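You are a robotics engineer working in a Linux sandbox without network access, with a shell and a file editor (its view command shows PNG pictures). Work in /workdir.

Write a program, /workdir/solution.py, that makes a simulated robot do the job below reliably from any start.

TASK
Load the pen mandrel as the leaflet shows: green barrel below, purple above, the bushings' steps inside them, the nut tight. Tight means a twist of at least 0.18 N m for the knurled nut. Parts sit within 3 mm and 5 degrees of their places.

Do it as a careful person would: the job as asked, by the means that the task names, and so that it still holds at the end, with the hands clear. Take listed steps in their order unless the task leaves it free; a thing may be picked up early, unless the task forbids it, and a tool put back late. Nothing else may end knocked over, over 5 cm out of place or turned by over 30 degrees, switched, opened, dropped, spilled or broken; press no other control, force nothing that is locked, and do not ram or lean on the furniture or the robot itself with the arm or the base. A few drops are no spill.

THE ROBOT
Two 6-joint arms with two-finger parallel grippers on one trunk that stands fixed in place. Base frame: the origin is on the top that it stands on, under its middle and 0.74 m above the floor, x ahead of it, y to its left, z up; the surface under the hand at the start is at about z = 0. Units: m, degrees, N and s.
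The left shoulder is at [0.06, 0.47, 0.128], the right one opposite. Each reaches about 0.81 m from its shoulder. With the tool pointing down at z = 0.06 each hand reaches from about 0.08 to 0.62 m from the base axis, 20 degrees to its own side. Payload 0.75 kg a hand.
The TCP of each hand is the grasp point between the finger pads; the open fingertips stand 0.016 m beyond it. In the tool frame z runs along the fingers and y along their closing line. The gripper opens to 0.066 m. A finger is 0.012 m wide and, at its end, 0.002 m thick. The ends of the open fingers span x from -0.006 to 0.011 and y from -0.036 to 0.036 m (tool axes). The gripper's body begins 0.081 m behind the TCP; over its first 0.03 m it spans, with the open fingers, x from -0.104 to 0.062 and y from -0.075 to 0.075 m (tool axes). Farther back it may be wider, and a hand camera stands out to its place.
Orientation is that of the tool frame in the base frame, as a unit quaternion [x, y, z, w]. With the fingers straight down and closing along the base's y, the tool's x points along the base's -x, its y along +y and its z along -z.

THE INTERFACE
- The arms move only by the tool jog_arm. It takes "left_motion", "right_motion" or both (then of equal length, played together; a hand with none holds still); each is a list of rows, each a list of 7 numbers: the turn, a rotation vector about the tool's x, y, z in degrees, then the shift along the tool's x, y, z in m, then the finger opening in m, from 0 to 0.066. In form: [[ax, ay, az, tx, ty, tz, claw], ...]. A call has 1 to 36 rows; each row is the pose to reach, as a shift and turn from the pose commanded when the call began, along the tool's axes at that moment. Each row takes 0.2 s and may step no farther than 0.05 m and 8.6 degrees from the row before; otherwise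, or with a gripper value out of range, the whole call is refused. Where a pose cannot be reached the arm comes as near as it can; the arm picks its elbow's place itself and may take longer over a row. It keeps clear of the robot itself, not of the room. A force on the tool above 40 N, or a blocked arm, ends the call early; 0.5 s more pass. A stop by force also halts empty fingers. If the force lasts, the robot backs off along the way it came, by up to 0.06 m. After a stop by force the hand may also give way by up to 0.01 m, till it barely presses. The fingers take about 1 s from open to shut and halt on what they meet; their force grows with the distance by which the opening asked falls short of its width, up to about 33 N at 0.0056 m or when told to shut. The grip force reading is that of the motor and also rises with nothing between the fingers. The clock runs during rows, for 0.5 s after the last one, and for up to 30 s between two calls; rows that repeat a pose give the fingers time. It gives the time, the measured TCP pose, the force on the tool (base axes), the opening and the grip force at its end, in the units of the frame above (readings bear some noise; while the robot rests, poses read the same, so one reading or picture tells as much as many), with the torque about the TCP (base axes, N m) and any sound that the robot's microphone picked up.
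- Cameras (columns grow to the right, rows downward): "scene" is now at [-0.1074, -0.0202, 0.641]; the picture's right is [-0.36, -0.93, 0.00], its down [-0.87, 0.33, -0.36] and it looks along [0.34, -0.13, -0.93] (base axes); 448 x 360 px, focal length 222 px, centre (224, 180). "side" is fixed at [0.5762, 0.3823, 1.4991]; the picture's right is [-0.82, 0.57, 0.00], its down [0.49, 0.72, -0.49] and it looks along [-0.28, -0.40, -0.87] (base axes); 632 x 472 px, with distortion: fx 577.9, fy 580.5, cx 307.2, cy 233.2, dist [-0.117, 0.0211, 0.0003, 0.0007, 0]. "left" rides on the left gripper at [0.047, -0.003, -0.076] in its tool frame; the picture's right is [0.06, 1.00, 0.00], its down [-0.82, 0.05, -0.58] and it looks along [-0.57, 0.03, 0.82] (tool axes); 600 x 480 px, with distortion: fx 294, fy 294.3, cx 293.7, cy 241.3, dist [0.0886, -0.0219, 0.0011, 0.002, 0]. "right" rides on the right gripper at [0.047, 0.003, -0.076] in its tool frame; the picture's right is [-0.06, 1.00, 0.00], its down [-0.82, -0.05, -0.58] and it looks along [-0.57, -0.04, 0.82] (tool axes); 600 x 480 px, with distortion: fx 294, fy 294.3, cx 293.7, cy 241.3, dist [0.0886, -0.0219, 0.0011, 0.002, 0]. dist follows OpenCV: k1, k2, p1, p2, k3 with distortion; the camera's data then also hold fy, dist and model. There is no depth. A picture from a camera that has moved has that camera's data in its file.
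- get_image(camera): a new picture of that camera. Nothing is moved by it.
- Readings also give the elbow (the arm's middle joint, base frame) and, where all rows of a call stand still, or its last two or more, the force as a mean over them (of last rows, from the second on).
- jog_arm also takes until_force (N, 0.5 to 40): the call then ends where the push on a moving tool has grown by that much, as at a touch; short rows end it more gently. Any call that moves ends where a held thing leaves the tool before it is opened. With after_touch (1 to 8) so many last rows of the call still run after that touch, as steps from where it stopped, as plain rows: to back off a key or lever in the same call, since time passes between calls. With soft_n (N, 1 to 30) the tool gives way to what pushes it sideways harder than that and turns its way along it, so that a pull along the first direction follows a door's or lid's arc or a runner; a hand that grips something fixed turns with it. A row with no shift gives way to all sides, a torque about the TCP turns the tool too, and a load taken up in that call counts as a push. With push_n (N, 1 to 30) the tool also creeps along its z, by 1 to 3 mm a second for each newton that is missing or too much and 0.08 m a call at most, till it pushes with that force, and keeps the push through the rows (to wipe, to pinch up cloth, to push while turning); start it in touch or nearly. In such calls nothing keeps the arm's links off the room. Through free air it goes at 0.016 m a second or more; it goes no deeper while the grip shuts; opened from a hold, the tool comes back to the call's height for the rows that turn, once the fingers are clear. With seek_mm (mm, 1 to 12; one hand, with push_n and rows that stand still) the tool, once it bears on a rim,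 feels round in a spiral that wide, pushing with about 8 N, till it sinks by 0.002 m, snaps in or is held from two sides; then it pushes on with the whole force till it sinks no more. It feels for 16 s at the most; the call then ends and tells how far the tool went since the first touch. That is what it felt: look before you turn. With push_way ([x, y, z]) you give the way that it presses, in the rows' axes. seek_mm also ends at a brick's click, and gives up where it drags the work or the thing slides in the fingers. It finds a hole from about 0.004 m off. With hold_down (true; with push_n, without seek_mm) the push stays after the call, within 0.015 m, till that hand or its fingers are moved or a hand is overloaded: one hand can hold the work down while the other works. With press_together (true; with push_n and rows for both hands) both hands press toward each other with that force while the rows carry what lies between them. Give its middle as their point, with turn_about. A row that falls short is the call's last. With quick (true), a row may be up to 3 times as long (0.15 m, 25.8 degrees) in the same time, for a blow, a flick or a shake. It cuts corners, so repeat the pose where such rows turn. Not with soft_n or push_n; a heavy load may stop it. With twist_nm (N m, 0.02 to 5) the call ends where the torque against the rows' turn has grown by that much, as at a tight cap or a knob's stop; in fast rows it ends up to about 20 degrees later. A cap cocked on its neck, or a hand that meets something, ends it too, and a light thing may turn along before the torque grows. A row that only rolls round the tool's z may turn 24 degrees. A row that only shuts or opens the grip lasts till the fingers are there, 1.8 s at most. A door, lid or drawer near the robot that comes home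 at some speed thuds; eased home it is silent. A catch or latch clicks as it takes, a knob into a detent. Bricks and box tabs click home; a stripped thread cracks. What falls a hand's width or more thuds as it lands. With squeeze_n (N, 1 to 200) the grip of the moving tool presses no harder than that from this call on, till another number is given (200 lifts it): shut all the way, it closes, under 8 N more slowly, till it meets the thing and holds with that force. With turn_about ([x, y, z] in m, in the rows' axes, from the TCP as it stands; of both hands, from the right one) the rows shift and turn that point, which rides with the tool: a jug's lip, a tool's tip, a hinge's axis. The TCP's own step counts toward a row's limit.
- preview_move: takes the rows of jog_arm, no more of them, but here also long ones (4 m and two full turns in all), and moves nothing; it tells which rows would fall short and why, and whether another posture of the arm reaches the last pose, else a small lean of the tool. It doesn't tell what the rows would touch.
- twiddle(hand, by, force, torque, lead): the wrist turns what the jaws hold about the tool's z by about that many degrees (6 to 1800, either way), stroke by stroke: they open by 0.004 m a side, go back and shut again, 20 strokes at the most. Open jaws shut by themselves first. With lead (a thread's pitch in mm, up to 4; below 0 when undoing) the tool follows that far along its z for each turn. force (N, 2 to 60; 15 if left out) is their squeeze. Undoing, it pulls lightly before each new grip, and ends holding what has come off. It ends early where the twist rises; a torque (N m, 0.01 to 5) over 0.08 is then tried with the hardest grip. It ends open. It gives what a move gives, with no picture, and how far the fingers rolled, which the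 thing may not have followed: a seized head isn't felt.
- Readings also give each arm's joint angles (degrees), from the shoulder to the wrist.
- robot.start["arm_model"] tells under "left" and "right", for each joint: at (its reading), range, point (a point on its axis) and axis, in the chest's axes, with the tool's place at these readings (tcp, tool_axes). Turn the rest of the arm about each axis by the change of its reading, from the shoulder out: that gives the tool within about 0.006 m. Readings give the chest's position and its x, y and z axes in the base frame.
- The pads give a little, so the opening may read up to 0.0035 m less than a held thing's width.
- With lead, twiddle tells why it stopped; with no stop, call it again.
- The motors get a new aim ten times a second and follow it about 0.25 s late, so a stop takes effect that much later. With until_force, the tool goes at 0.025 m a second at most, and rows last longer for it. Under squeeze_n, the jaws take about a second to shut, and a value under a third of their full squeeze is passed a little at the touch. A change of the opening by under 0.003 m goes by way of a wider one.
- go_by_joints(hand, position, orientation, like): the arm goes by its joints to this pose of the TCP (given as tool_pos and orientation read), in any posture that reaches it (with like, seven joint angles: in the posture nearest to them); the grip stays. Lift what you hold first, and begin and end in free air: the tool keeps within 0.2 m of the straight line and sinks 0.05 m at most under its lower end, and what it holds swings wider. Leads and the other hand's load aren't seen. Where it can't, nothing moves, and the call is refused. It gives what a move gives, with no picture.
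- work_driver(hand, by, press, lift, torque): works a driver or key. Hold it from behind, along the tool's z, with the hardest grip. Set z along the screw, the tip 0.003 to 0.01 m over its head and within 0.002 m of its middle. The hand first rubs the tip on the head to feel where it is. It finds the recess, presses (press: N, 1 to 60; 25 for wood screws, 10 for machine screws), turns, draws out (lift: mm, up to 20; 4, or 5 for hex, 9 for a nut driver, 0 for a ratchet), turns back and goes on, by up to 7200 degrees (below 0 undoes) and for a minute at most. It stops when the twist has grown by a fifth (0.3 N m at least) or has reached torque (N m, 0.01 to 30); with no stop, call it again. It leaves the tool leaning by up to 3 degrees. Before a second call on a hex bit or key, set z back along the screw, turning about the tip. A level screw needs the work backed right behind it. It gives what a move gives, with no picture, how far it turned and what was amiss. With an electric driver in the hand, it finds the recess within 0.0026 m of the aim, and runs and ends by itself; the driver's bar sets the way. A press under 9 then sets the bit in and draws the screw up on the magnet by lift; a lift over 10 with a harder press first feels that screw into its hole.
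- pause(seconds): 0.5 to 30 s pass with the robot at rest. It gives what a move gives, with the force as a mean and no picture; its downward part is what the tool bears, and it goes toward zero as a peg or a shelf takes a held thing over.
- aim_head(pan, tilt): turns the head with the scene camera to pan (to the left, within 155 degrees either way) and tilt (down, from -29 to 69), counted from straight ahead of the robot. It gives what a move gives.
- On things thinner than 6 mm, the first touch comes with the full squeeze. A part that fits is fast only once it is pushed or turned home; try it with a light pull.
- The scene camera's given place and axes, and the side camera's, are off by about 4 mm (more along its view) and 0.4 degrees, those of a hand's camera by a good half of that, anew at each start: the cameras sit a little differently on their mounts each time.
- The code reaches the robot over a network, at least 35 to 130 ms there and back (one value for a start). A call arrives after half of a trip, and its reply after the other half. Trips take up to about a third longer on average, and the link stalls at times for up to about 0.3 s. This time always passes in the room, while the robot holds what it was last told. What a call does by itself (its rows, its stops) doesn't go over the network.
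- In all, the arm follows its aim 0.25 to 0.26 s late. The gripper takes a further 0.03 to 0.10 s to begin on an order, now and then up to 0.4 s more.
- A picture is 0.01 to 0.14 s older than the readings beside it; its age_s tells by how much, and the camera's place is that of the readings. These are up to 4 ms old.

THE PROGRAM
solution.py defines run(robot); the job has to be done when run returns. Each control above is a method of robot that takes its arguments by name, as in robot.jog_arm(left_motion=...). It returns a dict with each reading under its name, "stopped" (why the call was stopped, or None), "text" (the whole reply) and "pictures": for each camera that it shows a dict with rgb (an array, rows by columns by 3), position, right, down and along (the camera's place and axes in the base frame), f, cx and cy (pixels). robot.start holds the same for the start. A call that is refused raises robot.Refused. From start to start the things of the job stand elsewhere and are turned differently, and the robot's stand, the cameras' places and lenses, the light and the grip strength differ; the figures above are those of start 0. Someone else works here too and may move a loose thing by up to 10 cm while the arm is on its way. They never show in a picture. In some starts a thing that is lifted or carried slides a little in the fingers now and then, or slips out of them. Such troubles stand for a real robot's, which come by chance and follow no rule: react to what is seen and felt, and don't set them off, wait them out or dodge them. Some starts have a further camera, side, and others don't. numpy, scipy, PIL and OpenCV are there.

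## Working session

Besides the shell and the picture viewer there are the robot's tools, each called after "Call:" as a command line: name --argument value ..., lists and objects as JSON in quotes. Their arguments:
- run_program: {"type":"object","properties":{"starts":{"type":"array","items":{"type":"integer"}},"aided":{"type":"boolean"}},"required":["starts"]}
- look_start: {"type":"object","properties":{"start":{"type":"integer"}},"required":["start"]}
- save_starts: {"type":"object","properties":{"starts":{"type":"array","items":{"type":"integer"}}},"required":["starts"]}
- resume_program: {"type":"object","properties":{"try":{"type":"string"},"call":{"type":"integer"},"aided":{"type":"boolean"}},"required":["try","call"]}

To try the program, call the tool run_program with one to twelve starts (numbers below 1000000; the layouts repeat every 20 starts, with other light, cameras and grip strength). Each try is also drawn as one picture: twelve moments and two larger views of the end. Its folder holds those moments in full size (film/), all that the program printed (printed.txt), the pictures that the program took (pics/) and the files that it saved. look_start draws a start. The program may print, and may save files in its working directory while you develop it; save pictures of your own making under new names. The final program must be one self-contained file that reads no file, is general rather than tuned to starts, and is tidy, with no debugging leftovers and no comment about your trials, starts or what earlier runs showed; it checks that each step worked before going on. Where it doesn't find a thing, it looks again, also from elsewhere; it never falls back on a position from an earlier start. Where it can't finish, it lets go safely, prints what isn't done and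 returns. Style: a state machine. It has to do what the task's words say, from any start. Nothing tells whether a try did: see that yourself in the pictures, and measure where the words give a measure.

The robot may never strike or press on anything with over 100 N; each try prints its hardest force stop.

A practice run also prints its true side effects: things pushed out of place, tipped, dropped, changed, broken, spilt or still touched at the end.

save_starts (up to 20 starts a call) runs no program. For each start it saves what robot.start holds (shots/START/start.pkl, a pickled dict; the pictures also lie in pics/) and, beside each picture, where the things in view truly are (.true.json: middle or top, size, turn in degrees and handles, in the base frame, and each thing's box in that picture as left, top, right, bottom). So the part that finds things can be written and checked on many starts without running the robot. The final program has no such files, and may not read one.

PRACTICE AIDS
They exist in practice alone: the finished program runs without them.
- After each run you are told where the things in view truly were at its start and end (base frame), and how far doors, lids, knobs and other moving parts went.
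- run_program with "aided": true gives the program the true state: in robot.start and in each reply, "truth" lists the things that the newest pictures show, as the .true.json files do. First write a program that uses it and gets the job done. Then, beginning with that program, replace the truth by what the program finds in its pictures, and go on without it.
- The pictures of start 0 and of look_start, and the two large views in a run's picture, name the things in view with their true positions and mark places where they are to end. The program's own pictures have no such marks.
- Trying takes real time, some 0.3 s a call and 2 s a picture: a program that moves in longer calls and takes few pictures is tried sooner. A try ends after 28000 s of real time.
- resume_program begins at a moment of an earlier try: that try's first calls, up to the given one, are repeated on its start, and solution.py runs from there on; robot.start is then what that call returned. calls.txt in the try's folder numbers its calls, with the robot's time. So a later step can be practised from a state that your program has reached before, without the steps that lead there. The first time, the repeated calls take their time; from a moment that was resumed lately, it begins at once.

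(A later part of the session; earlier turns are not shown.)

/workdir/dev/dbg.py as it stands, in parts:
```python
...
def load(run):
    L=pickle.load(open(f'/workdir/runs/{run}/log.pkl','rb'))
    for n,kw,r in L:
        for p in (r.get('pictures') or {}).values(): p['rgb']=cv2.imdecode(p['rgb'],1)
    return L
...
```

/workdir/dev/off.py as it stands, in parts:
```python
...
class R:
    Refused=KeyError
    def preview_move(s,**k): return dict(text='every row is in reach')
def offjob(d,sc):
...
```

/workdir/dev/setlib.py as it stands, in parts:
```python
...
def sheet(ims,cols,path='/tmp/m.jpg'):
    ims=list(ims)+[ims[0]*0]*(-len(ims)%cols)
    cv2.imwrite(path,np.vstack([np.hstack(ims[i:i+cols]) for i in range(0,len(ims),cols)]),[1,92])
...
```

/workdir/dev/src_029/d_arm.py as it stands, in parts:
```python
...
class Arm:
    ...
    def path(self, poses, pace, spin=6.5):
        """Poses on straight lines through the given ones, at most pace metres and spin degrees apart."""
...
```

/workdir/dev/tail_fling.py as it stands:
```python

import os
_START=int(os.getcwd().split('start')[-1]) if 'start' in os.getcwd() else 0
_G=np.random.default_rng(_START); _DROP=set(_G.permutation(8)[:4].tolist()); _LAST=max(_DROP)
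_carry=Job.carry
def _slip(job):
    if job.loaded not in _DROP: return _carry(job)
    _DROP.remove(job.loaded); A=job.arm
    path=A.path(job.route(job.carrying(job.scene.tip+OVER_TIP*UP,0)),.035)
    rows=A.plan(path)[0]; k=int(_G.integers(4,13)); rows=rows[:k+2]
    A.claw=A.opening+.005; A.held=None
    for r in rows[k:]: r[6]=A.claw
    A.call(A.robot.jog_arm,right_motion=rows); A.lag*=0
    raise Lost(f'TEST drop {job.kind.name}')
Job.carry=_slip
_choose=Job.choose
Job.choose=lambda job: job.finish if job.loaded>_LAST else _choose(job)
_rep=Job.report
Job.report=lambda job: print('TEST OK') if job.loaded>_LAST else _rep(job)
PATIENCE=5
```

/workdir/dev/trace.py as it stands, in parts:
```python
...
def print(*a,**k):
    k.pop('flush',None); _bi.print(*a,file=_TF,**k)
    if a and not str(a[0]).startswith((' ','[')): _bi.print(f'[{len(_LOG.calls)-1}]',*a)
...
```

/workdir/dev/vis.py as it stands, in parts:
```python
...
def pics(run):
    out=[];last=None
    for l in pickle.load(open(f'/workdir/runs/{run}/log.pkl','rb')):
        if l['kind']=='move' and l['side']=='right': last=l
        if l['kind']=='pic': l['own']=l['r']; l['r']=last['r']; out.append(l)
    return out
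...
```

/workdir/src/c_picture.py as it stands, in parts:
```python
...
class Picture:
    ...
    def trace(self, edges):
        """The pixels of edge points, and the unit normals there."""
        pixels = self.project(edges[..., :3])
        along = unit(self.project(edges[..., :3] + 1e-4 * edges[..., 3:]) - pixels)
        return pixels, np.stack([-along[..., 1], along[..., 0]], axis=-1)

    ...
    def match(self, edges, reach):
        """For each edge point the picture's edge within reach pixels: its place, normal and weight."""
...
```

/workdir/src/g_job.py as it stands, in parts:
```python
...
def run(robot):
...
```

Call:
run_program --starts '[218,219,220,221,222,223]' --aided true

```text
start 218: the program ran to its end; ended at 398 s after 397 calls; force stops 0; side effects: none; picture: runs/032_start218/film.png
truly, at the start (base frame, m): black spacer middle [0.165, -0.12, 0.024], turned 90.0 degrees; green pen barrel middle [0.235, -0.37, 0.041], turned 90.0 degrees; purple pen barrel middle [0.235, -0.09, 0.036], turned 90.0 degrees; black spacer middle [0.165, -0.34, 0.024], turned 90.0 degrees; knurled nut middle [0.2, -0.46, 0.023], turned -90.0 degrees; mandrel leaflet middle [0.432, -0.292, 0.133], turned -82.0 degrees; blue t-shirt middle [0.342, 0.233, 0.031]; mandrel stand middle [0.2, -0.23, 0.126], turned -90.0 degrees; red t-shirt middle [0.668, -0.323, 0.031]; mandrel parts board middle [0.2, -0.23, 0.013], turned -90.0 degrees; folded green t-shirt middle [0.095, 0.195, 0.031], turned -89.0 degrees; folded green t-shirt middle [0.105, 0.199, 0.01], turned -91.0 degrees
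truly, at the end (base frame, m): black spacer middle [0.165, -0.12, 0.024], turned 90.0 degrees; end bushing middle [0.216, -0.337, 0.022], turned -28.0 degrees; green pen barrel middle [0.236, -0.37, 0.041], turned 88.0 degrees; purple pen barrel middle [0.235, -0.09, 0.036], turned 90.0 degrees; black spacer middle [0.2, -0.23, 0.06], turned 134.0 degrees; knurled nut middle [0.2, -0.46, 0.023], turned -90.0 degrees; mandrel stand middle [0.2, -0.23, 0.126], turned -90.0 degrees; mandrel leaflet middle [0.432, -0.292, 0.133], turned -82.0 degrees; mandrel parts board middle [0.2, -0.23, 0.013], turned -90.0 degrees; blue t-shirt middle [0.342, 0.233, 0.031]; folded green t-shirt middle [0.095, 0.195, 0.031], turned -89.0 degrees; folded green t-shirt middle [0.105, 0.199, 0.01], turned -91.0 degrees
[217] TEST drop lower end bushing
[386] there is no room to turn the lower end bushing
[389] there is no room to turn the lower end bushing
[390] the lower end bushing cannot be set up
[397] Not done: lower end bushing, green barrel, double bushing, purple barrel, upper end bushing, black spacer, knurled nut

start 219: the program ran to its end; ended at 1898 s after 1419 calls; force stops 0; side effects: none; picture: runs/032_start219/film.png
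truly, at the start (base frame, m): black spacer middle [0.165, -0.12, 0.024], turned 90.0 degrees; green pen barrel middle [0.235, -0.37, 0.041], turned 90.0 degrees; double bushing middle [0.165, 0.0, 0.03], turned 90.0 degrees; purple pen barrel middle [0.235, -0.09, 0.036], turned 90.0 degrees; end bushing middle [0.165, -0.06, 0.027], turned 90.0 degrees; black spacer middle [0.165, -0.34, 0.024], turned 90.0 degrees; knurled nut middle [0.2, -0.46, 0.023], turned -90.0 degrees; mandrel leaflet middle [0.413, -0.285, 0.133], turned -91.0 degrees; blue t-shirt middle [0.342, 0.233, 0.031]; red t-shirt middle [0.668, -0.323, 0.031]; mandrel stand middle [0.2, -0.23, 0.126], turned -90.0 degrees; mandrel parts board middle [0.2, -0.23, 0.013], turned -90.0 degrees; folded green t-shirt middle [0.095, 0.195, 0.031], turned -89.0 degrees; folded green t-shirt middle [0.105, 0.199, 0.01], turned -91.0 degrees
truly, at the end (base frame, m): black spacer middle [0.165, -0.121, 0.024], turned 88.0 degrees; green pen barrel middle [0.201, -0.23, 0.111], turned 131.0 degrees; double bushing middle [0.201, -0.229, 0.145], turned 68.0 degrees; purple pen barrel middle [0.201, -0.23, 0.174], turned -141.0 degrees; end bushing middle [0.167, -0.099, 0.022], turned -1.0 degrees; black spacer middle [0.201, -0.23, 0.06], turned 127.0 degrees; knurled nut middle [0.2, -0.46, 0.023], turned -90.0 degrees; mandrel stand middle [0.201, -0.229, 0.126], turned -90.0 degrees; mandrel parts board middle [0.2, -0.23, 0.013], turned -90.0 degrees; mandrel leaflet middle [0.413, -0.285, 0.133], turned -91.0 degrees; blue t-shirt middle [0.342, 0.233, 0.031]; folded green t-shirt middle [0.095, 0.195, 0.031], turned -89.0 degrees; folded green t-shirt middle [0.105, 0.199, 0.01], turned -91.0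 degrees
[237] TEST drop lower end bushing
[494] TEST drop purple barrel
[660] TEST drop upper end bushing
[796] no upper end bushing is to be had
[943] what was taken for the upper end bushing is not there
[943] no upper end bushing is to be had
[1094] no upper end bushing is to be had
[1252] no upper end bushing is to be had
[1417] what was taken for the upper end bushing is not there
[1417] no upper end bushing is to be had
[1419] Not done: upper end bushing, black spacer, knurled nut

start 220: the program ran to its end; ended at 612 s after 578 calls; force stops 0; side effects: none; picture: runs/032_start220/film.png
truly, at the start (base frame, m): black spacer middle [0.165, -0.12, 0.024], turned 90.0 degrees; end bushing middle [0.165, -0.4, 0.025], turned 90.0 degrees; green pen barrel middle [0.235, -0.37, 0.041], turned 90.0 degrees; double bushing middle [0.165, 0.0, 0.03], turned 90.0 degrees; purple pen barrel middle [0.235, -0.09, 0.036], turned 90.0 degrees; end bushing middle [0.165, -0.06, 0.027], turned 90.0 degrees; black spacer middle [0.165, -0.34, 0.024], turned 90.0 degrees; knurled nut middle [0.2, -0.46, 0.023], turned -90.0 degrees; mandrel leaflet middle [0.423, -0.329, 0.133], turned -91.0 degrees; blue t-shirt middle [0.342, 0.233, 0.031]; red t-shirt middle [0.668, -0.323, 0.031]; mandrel stand middle [0.2, -0.23, 0.126], turned -90.0 degrees; mandrel parts board middle [0.2, -0.23, 0.013], turned -90.0 degrees; folded green t-shirt middle [0.095, 0.195, 0.031], turned -89.0 degrees; folded green t-shirt middle [0.105, 0.199, 0.01], turned -91.0 degrees
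truly, at the end (base frame, m): black spacer middle [0.2, -0.229, 0.06], turned 96.0 degrees; end bushing middle [0.225, -0.324, 0.022], turned 150.0 degrees; green pen barrel middle [0.235, -0.37, 0.041], turned 90.0 degrees; double bushing middle [0.165, 0.0, 0.03], turned 90.0 degrees; purple pen barrel middle [0.235, -0.09, 0.036], turned 90.0 degrees; end bushing middle [0.165, -0.06, 0.027], turned 90.0 degrees; black spacer middle [0.253, -0.311, 0.023], turned 25.0 degrees; knurled nut middle [0.2, -0.46, 0.023], turned -90.0 degrees; mandrel leaflet middle [0.423, -0.329, 0.133], turned -91.0 degrees; mandrel stand middle [0.2, -0.23, 0.126], turned -90.0 degrees; mandrel parts board middle [0.2, -0.23, 0.013], turned -90.0 degrees; blue t-shirt middle [0.342, 0.233, 0.031]; folded green t-shirt middle [0.095, 0.195, 0.031], turned -89.0 degrees; folded green t-shirt middle [0.105, 0.199, 0.01], turned -91.0 degrees
[47] TEST drop black spacer
[195] what was taken for the black spacer is out of reach
[390] TEST drop lower end bushing
[547] what was taken for the lower end bushing is out of reach
[566] there is no room to turn the lower end bushing
[569] there is no room to turn the lower end bushing
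[570] the lower end bushing cannot be set up
[578] Not done: lower end bushing, green barrel, double bushing, purple barrel, upper end bushing, black spacer, knurled nut

start 221: the program ran to its end; ended at 2307 s after 1866 calls; force stops 0; side effects: none; picture: runs/032_start221/film.png
truly, at the start (base frame, m): green pen barrel middle [0.235, -0.37, 0.041], turned 90.0 degrees; purple pen barrel middle [0.235, -0.09, 0.036], turned 90.0 degrees; black spacer middle [0.165, -0.34, 0.024], turned 90.0 degrees; knurled nut middle [0.2, -0.46, 0.023], turned -90.0 degrees; mandrel leaflet middle [0.404, -0.265, 0.133], turned -93.0 degrees; blue t-shirt middle [0.342, 0.233, 0.031]; mandrel stand middle [0.2, -0.23, 0.126], turned -90.0 degrees; red t-shirt middle [0.668, -0.323, 0.031]; mandrel parts board middle [0.2, -0.23, 0.013], turned -90.0 degrees; folded green t-shirt middle [0.095, 0.195, 0.031], turned -89.0 degrees; folded green t-shirt middle [0.105, 0.199, 0.01], turned -91.0 degrees
truly, at the end (base frame, m): black spacer middle [0.2, -0.23, 0.06], turned 94.0 degrees; end bushing middle [0.2, -0.23, 0.08], turned 96.0 degrees; green pen barrel middle [0.2, -0.23, 0.111], turned 94.0 degrees; double bushing middle [0.2, -0.23, 0.145], turned 71.0 degrees; purple pen barrel middle [0.2, -0.23, 0.174], turned 97.0 degrees; end bushing middle [0.2, -0.23, 0.199], turned 59.0 degrees; black spacer middle [0.179, -0.311, 0.023], turned 153.0 degrees; knurled nut middle [0.2, -0.46, 0.023], turned -90.0 degrees; mandrel stand middle [0.2, -0.23, 0.126], turned -90.0 degrees; mandrel parts board middle [0.2, -0.23, 0.013], turned -90.0 degrees; blue t-shirt middle [0.342, 0.233, 0.031]; mandrel leaflet middle [0.404, -0.265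, 0.133], turned -93.0 degrees; folded green t-shirt middle [0.095, 0.195, 0.031], turned -89.0 degrees; folded green t-shirt middle [0.105, 0.199, 0.01], turned -91.0 degrees
[42] TEST drop black spacer
[221] what was taken for the black spacer is out of reach
[411] TEST drop green barrel
[663] TEST drop purple barrel
[894] what was taken for the black spacer is not there
[894] no black spacer is to be had
[1070] what was taken for the black spacer is out of reach
[1076] what was taken for the black spacer is out of reach
[1080] what was taken for the black spacer is not there
[1080] no black spacer is to be had
[1263] what was taken for the black spacer is out of reach
[1267] what was taken for the black spacer is not there
[1280] what was taken for the black spacer is not there
[1280] no black spacer is to be had
[1457] what was taken for the black spacer is out of reach
[1461] what was taken for the black spacer is not there
[1461] no black spacer is to be had
[1637] what was taken for the black spacer is out of reach
[1641] what was taken for the black spacer is out of reach
[1641] no black spacer is to be had
[1827] what was taken for the black spacer is out of reach
[1835] what was taken for the black spacer is out of reach
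[1863] the black spacer is not between the fingers
[1866] Not done: black spacer, knurled nut

start 222: the program ran to its end; ended at 1362 s after 1120 calls; force stops 0; side effects: none; picture: runs/032_start222/film.png
truly, at the start (base frame, m): black spacer middle [0.165, -0.12, 0.024], turned 90.0 degrees; green pen barrel middle [0.235, -0.37, 0.041], turned 90.0 degrees; double bushing middle [0.165, 0.0, 0.03], turned 90.0 degrees; purple pen barrel middle [0.235, -0.09, 0.036], turned 90.0 degrees; end bushing middle [0.165, -0.06, 0.027], turned 90.0 degrees; black spacer middle [0.165, -0.34, 0.024], turned 90.0 degrees; knurled nut middle [0.2, -0.46, 0.023], turned -90.0 degrees; mandrel leaflet middle [0.419, -0.326, 0.133], turned -93.0 degrees; blue t-shirt middle [0.342, 0.233, 0.031]; mandrel stand middle [0.2, -0.23, 0.126], turned -90.0 degrees; mandrel parts board middle [0.2, -0.23, 0.013], turned -90.0 degrees; folded green t-shirt middle [0.095, 0.195, 0.031], turned -89.0 degrees
truly, at the end (base frame, m): black spacer middle [0.2, -0.23, 0.22], turned -50.0 degrees; end bushing middle [0.2, -0.23, 0.08], turned 97.0 degrees; green pen barrel middle [0.2, -0.23, 0.111], turned 131.0 degrees; double bushing middle [0.2, -0.23, 0.145], turned 94.0 degrees; purple pen barrel middle [0.2, -0.23, 0.174], turned -170.0 degrees; end bushing middle [0.2, -0.23, 0.199], turned 60.0 degrees; black spacer middle [0.2, -0.23, 0.06], turned -48.0 degrees; knurled nut middle [0.2, -0.46, 0.023], turned -90.0 degrees; mandrel stand middle [0.2, -0.23, 0.126], turned -90.0 degrees; blue t-shirt middle [0.342, 0.233, 0.031]; mandrel parts board middle [0.2, -0.23, 0.013], turned -90.0 degrees; mandrel leaflet middle [0.419, -0.326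, 0.133], turned -93.0 degrees; folded green t-shirt middle [0.095, 0.195, 0.031], turned -89.0 degrees; folded green t-shirt middle [0.105, 0.199, 0.01], turned -91.0 degrees
[54] TEST drop black spacer
[518] TEST drop purple barrel
[698] the hand did not get where it was sent
[730] TEST drop upper end bushing
[929] TEST drop black spacer
[1097] the black spacer does not find the rod's tip
[1103] the black spacer does not find the rod's tip
[1120] TEST OK

start 223: the program ran to its end; ended at 741 s after 707 calls; force stops 0; side effects: none; picture: runs/032_start223/film.png
truly, at the start (base frame, m): black spacer middle [0.165, -0.12, 0.024], turned 90.0 degrees; green pen barrel middle [0.235, -0.37, 0.041], turned 90.0 degrees; double bushing middle [0.165, 0.0, 0.03], turned 90.0 degrees; purple pen barrel middle [0.235, -0.09, 0.036], turned 90.0 degrees; end bushing middle [0.165, -0.06, 0.027], turned 90.0 degrees; black spacer middle [0.165, -0.34, 0.024], turned 90.0 degrees; knurled nut middle [0.2, -0.46, 0.023], turned -90.0 degrees; mandrel leaflet middle [0.439, -0.282, 0.133], turned -95.0 degrees; blue t-shirt middle [0.342, 0.233, 0.031]; mandrel stand middle [0.2, -0.23, 0.126], turned -90.0 degrees; mandrel parts board middle [0.2, -0.23, 0.013], turned -90.0 degrees; folded green t-shirt middle [0.095, 0.195, 0.031], turned -89.0 degrees
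truly, at the end (base frame, m): black spacer middle [0.165, -0.12, 0.024], turned 90.0 degrees; green pen barrel middle [0.313, -0.349, 0.01], turned 26.0 degrees; double bushing middle [0.165, 0.0, 0.03], turned 90.0 degrees; purple pen barrel middle [0.235, -0.09, 0.036], turned 90.0 degrees; end bushing middle [0.165, -0.06, 0.027], turned 90.0 degrees; knurled nut middle [0.2, -0.46, 0.023], turned -90.0 degrees; blue t-shirt middle [0.342, 0.233, 0.031]; mandrel stand middle [0.2, -0.23, 0.126], turned -90.0 degrees; mandrel parts board middle [0.2, -0.23, 0.013], turned -90.0 degrees; mandrel leaflet middle [0.439, -0.282, 0.133], turned -95.0 degrees; folded green t-shirt middle [0.095, 0.195, 0.031], turned -89.0 degrees
[232] TEST drop green barrel
[347] what was taken for the green barrel is out of reach
[347] no green barrel is to be had
[464] what was taken for the green barrel is out of reach
[464] no green barrel is to be had
[584] what was taken for the green barrel is out of reach
[584] what was taken for the green barrel is out of reach
[584] no green barrel is to be had
[699] what was taken for the green barrel is out of reach
[699] no green barrel is to be had
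[705] the hand did not get where it was sent
[707] Not done: green barrel, double bushing, purple barrel, upper end bushing, black spacer, knurled nut
```

```bash
cd /workdir
cat > dev/tr.sh <<'E'
#!/bin/bash
# run from-call to-call
awk -v a=$2 -v b=$3 '{ if (match($0,/^ *\[[0-9]+\]/)) { s=substr($0,RSTART,RLENGTH); gsub(/[^0-9]/,"",s); n=s+0 } if (n>=a && n<=b) print }' /workdir/runs/$1/trace.txt | grep -v "truth:\|r_read\|squeeze_n\|      rod\|down_to" | cut -c1-${4:-170}
E
chmod +x dev/tr.sh; dev/tr.sh 032_start218 222 390; echo; dev/tr.sh 032_start219 665 943; echo;  dev/tr.sh 032_start220 52 195;  dev/tr.sh 032_start220 395 566
```

```text
[373] t=341.3 choose lower end bushing
[373] t=341.3 approach lower end bushing
      gap 5.9      hold swing -90 lean -16 edge -0.5 LIES 114
      locate_fallen 0.63 by [-0.7  0.4 -0. ]
[377] t=365.6 line_up lower end bushing
      gap 5.9      hold swing -90 lean -16 edge -0.5 LIES 113
[378] t=365.6 pick_up lower end bushing
      settle True [ 0.4 -0.  -0.2  0.3 -0.2  1.1]
      locate_fallen 0.62 by [0. 0. 0.]
      settle True [-0.1  0.2  0.3  0.1 -0.3 -0.3]
[384] t=372.4 carry lower end bushing
[384] t=372.4 lay_out lower end bushing
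there is no room to turn the lower end bushing
[386] t=372.4 recover lower end bushing
[386] t=372.4 get_clear lower end bushing
[387] t=376.0 carry lower end bushing
[387] t=376.0 lay_out lower end bushing
there is no room to turn the lower end bushing
[389] t=376.0 recover lower end bushing
[389] t=376.0 get_clear lower end bushing
[390] t=377.4 carry lower end bushing
[390] t=377.4 lay_out lower end bushing
the lower end bushing cannot be set up
[390] t=377.4 give_up lower end bushing
[390] t=377.4 put_down lower end bushing
      settle True [ 0.1 -0.1 -0.2  0.9  1.   0.2]

[796] t=922.8 choose upper end bushing
no upper end bushing is to be had
[796] t=922.8 recover upper end bushing
[796] t=922.8 get_clear upper end bushing
[798] t=940.6 take_stock upper end bushing
      rise upper end bushing None
[801] t=948.6 search upper end bushing
      bare 25 [-40, -50, -60, -30, -70, -80]
      fallen 0.32 [ 0.265 -0.174  0.02 ] -> [ 0.265 -0.169  0.018] tilt 90 yaw -5
      fallen 0.41 [ 0.262 -0.29   0.02 ] -> [ 0.268 -0.292  0.02 ] tilt 90 yaw -95
      fallen 0.32 [ 0.149 -0.174  0.018] -> [ 0.142 -0.168  0.016] tilt 90 yaw -5
      fallen 0.41 [ 0.152 -0.284  0.014] -> [ 0.142 -0.292  0.022] tilt 90 yaw -88
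      fallen 0.16 [ 0.091 -0.76   0.008] -> [ 0.091 -0.756  0.007] tilt 180 yaw -18
      fallen 0.20 [ 0.213 -0.745  0.008] -> [ 0.211 -0.743  0.007] tilt 180 yaw -18
      fallen 0.30 [ 0.224 -0.3    0.008] -> [ 0.23  -0.292  0.019] tilt 90 yaw -88
      fallen 0.21 [ 0.106 -0.914  0.008] -> [ 0.102 -0.926  0.007] tilt 90 yaw 78
      fallen 0.31 [ 0.142 -0.292  0.022] -> [ 0.143 -0.289  0.017] tilt 90 yaw -88
      true [([0.167, -0.099, 0.022], 90)]
      fallen 0.37 [ 0.268 -0.292  0.02 ] -> [ 0.269 -0.29   0.016] tilt 90 yaw -95
      true [([0.167, -0.099, 0.022], 90)]
[937] t=1129.0 choose upper end bushing
[937] t=1129.0 approach upper end bushing
      gap 8.9      hold swing -180 lean 40 edge -3.7 LIES 44
      locate_fallen 0.32 by [0.9 1.  0. ]
what was taken for the upper end bushing is not there
[943] t=1156.8 choose upper end bushing
no upper end bushing is to be had
[943] t=1156.8 recover upper end bushing
[943] t=1156.8 get_clear upper end bushing

[191] t=247.2 choose black spacer
[191] t=247.2 approach black spacer
      gap 0.1      NO HOLD swing 0 lean 40 edge -3.6 LIES -38
what was taken for the black spacer is out of reach
[195] t=247.2 choose black spacer
[195] t=247.2 approach black spacer
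      gap 17.0      hold swing -6 lean 0 edge 0.0 
      locate black spacer 0.77 by [-0.1 -0.3  0.4]
[547] t=552.0 choose lower end bushing
[547] t=552.0 approach lower end bushing
      gap -4.6      NO HOLD swing 90 lean 40 edge -0.5 LIES -71
what was taken for the lower end bushing is out of reach
[547] t=552.0 choose lower end bushing
[547] t=552.0 approach lower end bushing
      gap 6.7      hold swing -90 lean 14 edge -0.5 LIES 167
      locate_fallen 0.55 by [-1.4  1.1 -0. ]
[555] t=578.1 line_up lower end bushing
      gap 5.3      hold swing -90 lean 14 edge -0.5 LIES 166
[559] t=578.1 pick_up lower end bushing
      settle True [ 0.3 -0.5 -0.1  1.1  0.8  1.7]
      locate_fallen 0.52 by [-0.9 -0.4 -0. ]
      settle True [-0.2 -0.1  0.3  0.4  0.5  0.1]
[564] t=584.3 carry lower end bushing
[564] t=584.3 lay_out lower end bushing
there is no room to turn the lower end bushing
[566] t=584.3 recover lower end bushing
[566] t=584.3 get_clear lower end bushing
```

```bash
cd /workdir/dev && python - <<'E'
from setlib import *
import re,collections
def show(run,a,b,w=330):
    L=pickle.load(open(f'/workdir/runs/{run}/log.pkl','rb'))
    for k in range(a,b+1):
        n,kw,r=L[k]
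        if n=='preview_move': print(run[-3:],k,len(kw['right_motion']),r['text'][28:w])
    return L
L=show('032_start218',385,386,600)
print(collections.Counter(re.sub(r'[\d.]+','#',m) for n,kw,r in L if n=='preview_move' for m in re.findall(r'\(row \d+: ([^;]*);',r['text'])))
show('032_start220',192,195); show('032_start221',1060,1070); show('032_start223',338,347)
E
grep -A22 "search" ../runs/032_start219/trace.txt | sed -n 1,22p | cut -c1-150; grep -B3 -A3 "did not get" ../runs/032_start222/trace.txt ../runs/032_start223/trace.txt | cut -c30-400; python - <<'E'
import sys; sys.path.insert(0,'/workdir/dev')
from setlib import *
L=load('032_start219'); ims=[]
for k in range(801,900):
    n,kw,r=L[k]
    if n=='get_image': ims.append(cv2.resize(r['pictures']['right']['rgb'][::-1,::-1,::-1],(300,240),interpolation=cv2.INTER_AREA))
sheet(ims[:25],5)
E
```

```text
218 385 26  row 19 (row 19: joint 6 at its end (1 is at the shoulder); short by 0.035 m and 217.0 degrees; another posture of the arm reaches the last pose)
218 386 26  row 19 (row 19: joint 6 at its end (1 is at the shoulder); short by 0.038 m and 220.0 degrees; another posture of the arm reaches the last pose)
Counter({"the arm would meet the robot's body": 146, 'joint # at its end (# is at the shoulder)': 7})
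220 192 28  row 27, 28 (row 27: the arm would meet the robot's body; short by 0.011 m and 0.0 degrees; no clear posture reaches the last pose from here; it does with the tool turned by [-13.0, 1.0, -8.0] degrees about the base axes)
220 193 22  row 16, 17, 18, 19, 20, 21, 22 (row 16: joint 6 at its end (1 is at the shoulder); short by 0.017 m and 121.0 degrees; no clear posture reaches the last pose from here; it does with the tool turned by [-12.0, 1.0, -9.0] degrees about the base axes)
220 194 28  row 27, 28 (row 27: the arm would meet the robot's body; short by 0.006 m and 0.0 degrees; no clear posture reaches the last pose from here; it does with the tool turned by [-13.0, 1.0, -8.0] degrees about the base axes)
220 195 22  row 16, 17, 18, 19, 20, 21, 22 (row 16: joint 6 at its end (1 is at the shoulder); short by 0.017 m and 121.0 degrees; no clear posture reaches the last pose from here; it does with the tool turned by [-12.0, 1.0, -9.0] degrees about the base axes)
221 1060 19  row 19 (row 19: the arm would meet the robot's body; short by 0.012 m and 0.0 degrees; no clear posture reaches the last pose from here; it does with the tool turned by [-14.0, -3.0, -4.0] degrees about the base axes)
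221 1061 28  row 18, 19, 20, 21, 22, 23, 24, 25, 26, 27, 28 (row 18: joint 6 at its end (1 is at the shoulder); short by 0.002 m and 87.0 degrees; no clear posture reaches the last pose from here; it does with the tool turned by [-28.0, -4.0, -10.0] degrees about the base axes)
221 1062 20  row 19, 20 (row 19: the arm would meet the robot's body; short by 0.017 m and 0.0 degrees; no clear posture reaches the last pose from here; it does with the tool turned by [-27.0, -3.0, -13.0] degrees about the base axes)
221 1063 19  row 19 (row 19: the arm would meet the robot's body; short by 0.014 m and 0.0 degrees; no clear posture reaches the last pose from here; it does with the tool turned by [-14.0, -3.0, -4.0] degrees about the base axes)
221 1064 28  row 18, 19, 20, 21, 22, 23, 24, 25, 26, 27, 28 (row 18: joint 6 at its end (1 is at the shoulder); short by 0.001 m and 87.0 degrees; no clear posture reaches the last pose from here; it does with the tool turned by [-28.0, -4.0, -10.0] degrees about the base axes)
221 1065 28  row 18, 19, 20, 21, 22, 23, 24, 25, 26, 27, 28 (row 18: joint 6 at its end (1 is at the shoulder); short by 0.002 m and 87.0 degrees; no clear posture reaches the last pose from here; it does with the tool turned by [-14.0, -3.0, -3.0] degrees about the base axes)
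221 1066 19  row 19 (row 19: the arm would meet the robot's body; short by 0.01 m and 0.0 degrees; no clear posture reaches the last pose from here; it does with the tool turned by [-14.0, -3.0, -4.0] degrees about the base axes)
221 1067 20  row 19, 20 (row 19: the arm would meet the robot's body; short by 0.017 m and 0.0 degrees; no clear posture reaches the last pose from here; it does with the tool turned by [-27.0, -3.0, -13.0] degrees about the base axes)
221 1068 20  row 19, 20 (row 19: the arm would meet the robot's body; short by 0.017 m and 0.0 degrees; no clear posture reaches the last pose from here; it does with the tool turned by [-27.0, -3.0, -13.0] degrees about the base axes)
221 1069 28  row 18, 19, 20, 21, 22, 23, 24, 25, 26, 27, 28 (row 18: joint 6 at its end (1 is at the shoulder); short by 0.002 m and 87.0 degrees; no clear posture reaches the last pose from here; it does with the tool turned by [-14.0, -3.0, -3.0] degrees about the base axes)
221 1070 28  row 18, 19, 20, 21, 22, 23, 24, 25, 26, 27, 28 (row 18: joint 6 at its end (1 is at the shoulder); short by 0.001 m and 87.0 degrees; no clear posture reaches the last pose from here; it does with the tool turned by [-14.0, -3.0, -3.0] degrees about the base axes)
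223 340 15 
223 341 15 
223 344 15 
223 345 15 
[241] t=150.6 search lower end bushing
      bare 24 [-50, -40, -60, -30, -70, -80]
      fallen 0.31 [ 0.265 -0.173  0.018] -> [ 0.27  -0.171  0.023] tilt 58 yaw -7
      fallen 0.57 [ 0.314 -0.066  0.012] -> [ 0.314 -0.064  0.011] tilt 0 yaw 0
      fallen 0.39 [ 0.262 -0.291  0.02 ] -> [ 0.268 -0.293  0.02 ] tilt 90 yaw 88
      fallen 0.32 [ 0.149 -0.174  0.02 ] -> [ 0.149 -0.168  0.017] tilt 90 yaw 5
      fallen 0.41 [ 0.152 -0.285  0.012] -> [ 0.142 -0.292  0.022] tilt 90 yaw 92
      fallen 0.20 [ 0.105 -0.916  0.008] -> [ 0.105 -0.913  0.009] tilt 0 yaw 0
      fallen 0.15 [ 0.091 -0.761  0.008] -> [ 0.091 -0.758  0.008] tilt 0 yaw 0
      fallen 0.18 [ 0.109 -0.787  0.008] -> [ 0.103 -0.783  0.006] tilt 90 yaw 172
      fallen 0.62 [ 0.314 -0.064  0.011] -> [ 0.315 -0.064  0.011] tilt 0 yaw 0
      true [([0.305, -0.062, 0.011], 0), ([0.165, -0.06, 0.027], 180)]
      fallen 0.35 [ 0.142 -0.292  0.022] -> [ 0.143 -0.29   0.019] tilt 90 yaw 92
      true [([0.165, -0.06, 0.027], 180)]
      fallen 0.34 [ 0.268 -0.293  0.02 ] -> [ 0.268 -0.291  0.016] tilt 90 yaw 88
      true [([0.165, -0.06, 0.027], 180)]
[397] t=373.0 choose lower end bushing
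[397] t=373.0 approach lower end bushing
      gap 1.8      hold swing 90 lean -16 edge 0.0 
      locate lower end bushing 0.75 by [-0.3  0.3 -0.4]
[401] t=398.0 line_up lower end bushing
      gap 1.9      hold swing 90 lean -16 edge 0.0 
t-      r_read 0.3270 [-95.   21.9 109.2  25.2  74.1  32.8]
t-[696] t=746.4 carry purple barrel
t-   [698] {} p [ 0.1552 -0.5034  0.3051] f [0.6, -2.6, 3.3] tz -0.13 w 0.0196 ['right hand out of reach, approached as far as the arm can: row 1 (row 1: joint 5 at its end (1 is at the shoulder); short by 0.023 m and 7.0 degrees)']
t:the hand did not get where it was sent
t-[698] t=753.8 recover purple barrel
t-[698] t=753.8 get_clear purple barrel
t-[699] t=755.6 carry purple barrel

t-      rise green barrel None
t-[703] t=732.5 search green barrel
t-   [705] {} p [ 0.1565 -0.4027  0.2889] f [0.6, 0.5, -5.1] tz -0.03 w 0.0654 ["right hand out of reach, approached as far as the arm can: row 14 (row 14: the arm can't take that pose from this posture; short by 0.005 m and 2.0 degrees)"]
t:the hand did not get where it was sent
t-[705] t=737.4 give_up green barrel
t-[705] t=737.4 get_clear green barrel
t-Not done: green barrel, double bushing, purple barrel, upper end bushing, black spacer, knurled nut
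```

View /tmp/m.jpg

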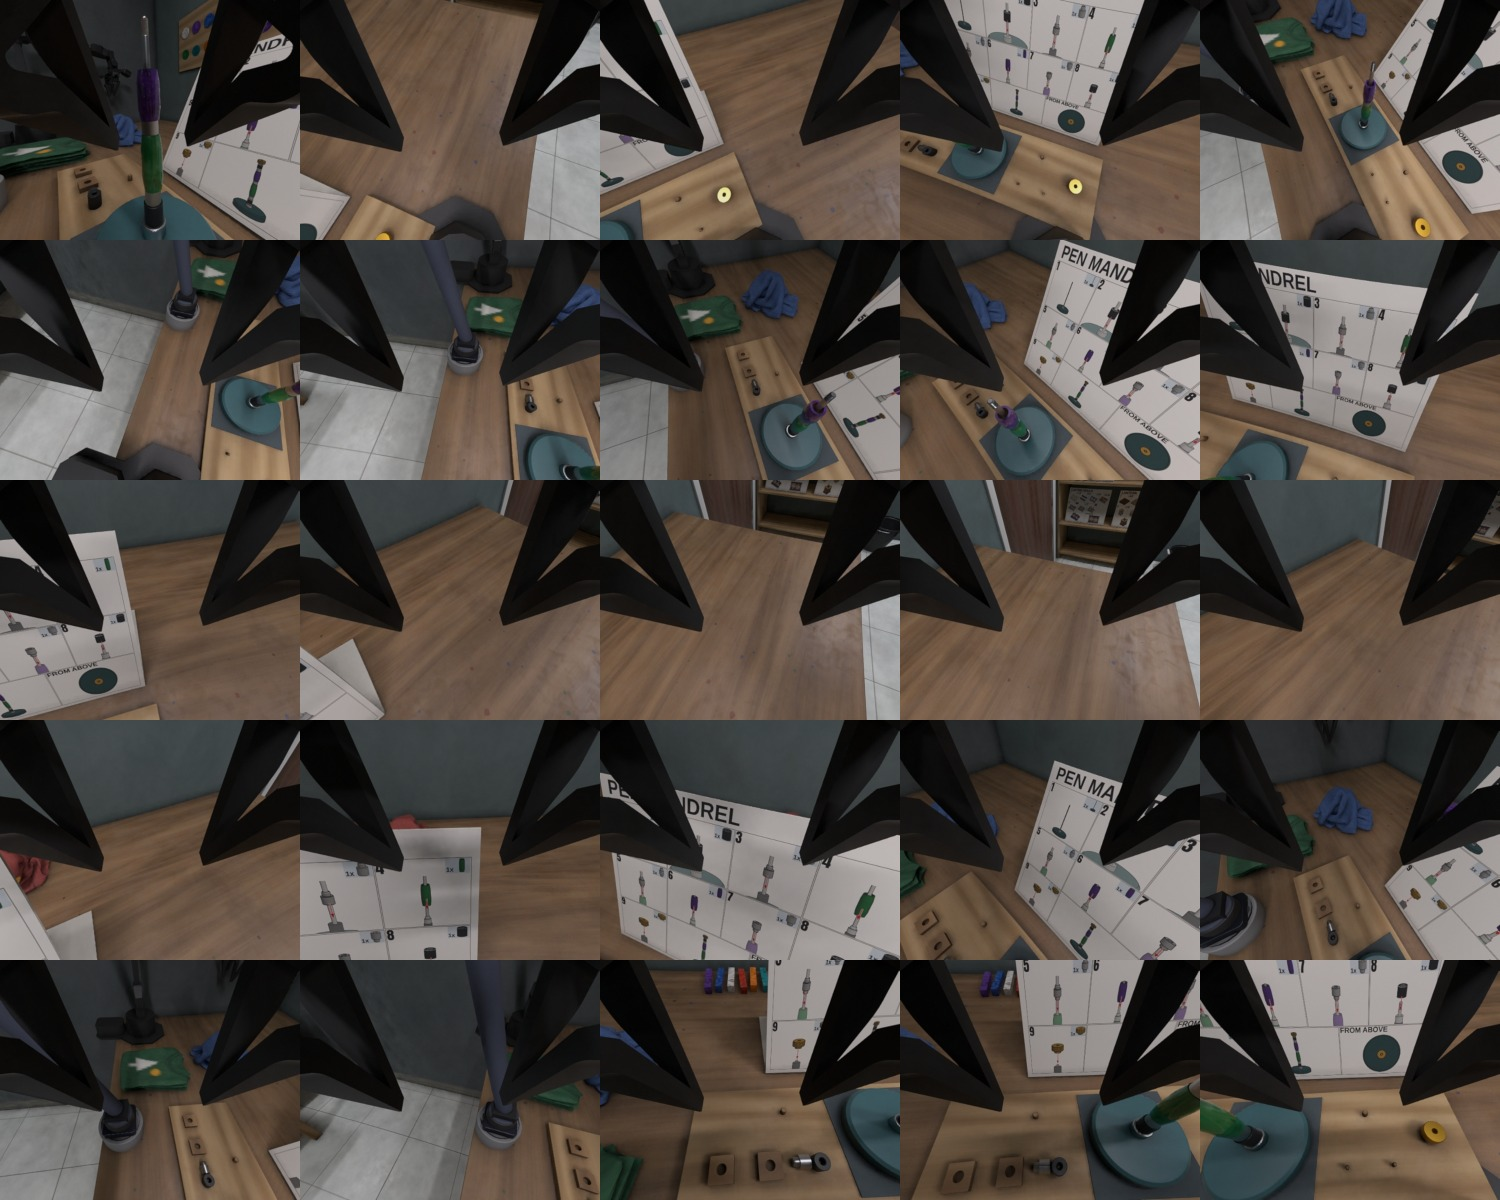

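```bash
cd /workdir; ls; ls dev runs | head -120; wc -l src/*.py
```

```text
dev
pics
runs
shots
solution.py
src
start0
tools_show.py
view
dev:
after.sh
base.py
build.py
cache.py
cal1.pkl
cal14.pkl
cal16.pkl
cal2.pkl
cal3.pkl
cal6.pkl
calls.py
dbg.py
e1.py
e2.py
e3.py
e4.py
e5.py
e6.py
e7.py
ed.py
f1.py
f2.py
f3.py
fit0.pkl
grab_held.py
grab_survey.py
hand.py
kin.py
land.py
logwrap.py
mont.py
nut.py
o1
o2
off.py
over.py
replay.py
setlib.py
src_028
src_029
stats.py
t1.py
t10.py
t11.py
t12.py
t13.py
t14.py
t15.py
t16.py
t17.py
t18.py
t19.py
t2.py
t20.py
t21.py
t22.py
t23.py
t24.py
t25.py
t26.py
t27.py
t3.py
t4.py
t5.py
t6.py
t63.py
t6b.py
t7.py
t8.py
t9.py
tail.py
tail_drop.py
tail_drop2.py
tail_eba.py
tail_fling.py
tail_lay.py
tail_map.py
tail_mix.py
tail_set.py
tail_slip.py
th.py
thlib.py
tl.py
tl2.py
tl3.py
tr.sh
trace.py
ts.py
vis.py

runs:
002_start0
003_start0
004_start0
005_start0
006_start0
007_start0
008_start1
008_start14
008_start16
008_start2
008_start3
008_start6
009_start1
009_start2
009_start6
010_start6
011_start2
012_start1
013_start20
013_start22
013_start23
013_start24
013_start25
013_start26
013_start27
013_start28
014_start26
014_start28
  235 src/a_geometry.py
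   68 src/b_things.py
  124 src/c_picture.py
  265 src/d_arm.py
  148 src/e_scene.py
  258 src/f_parts.py
  706 src/g_job.py
 1804 total
```

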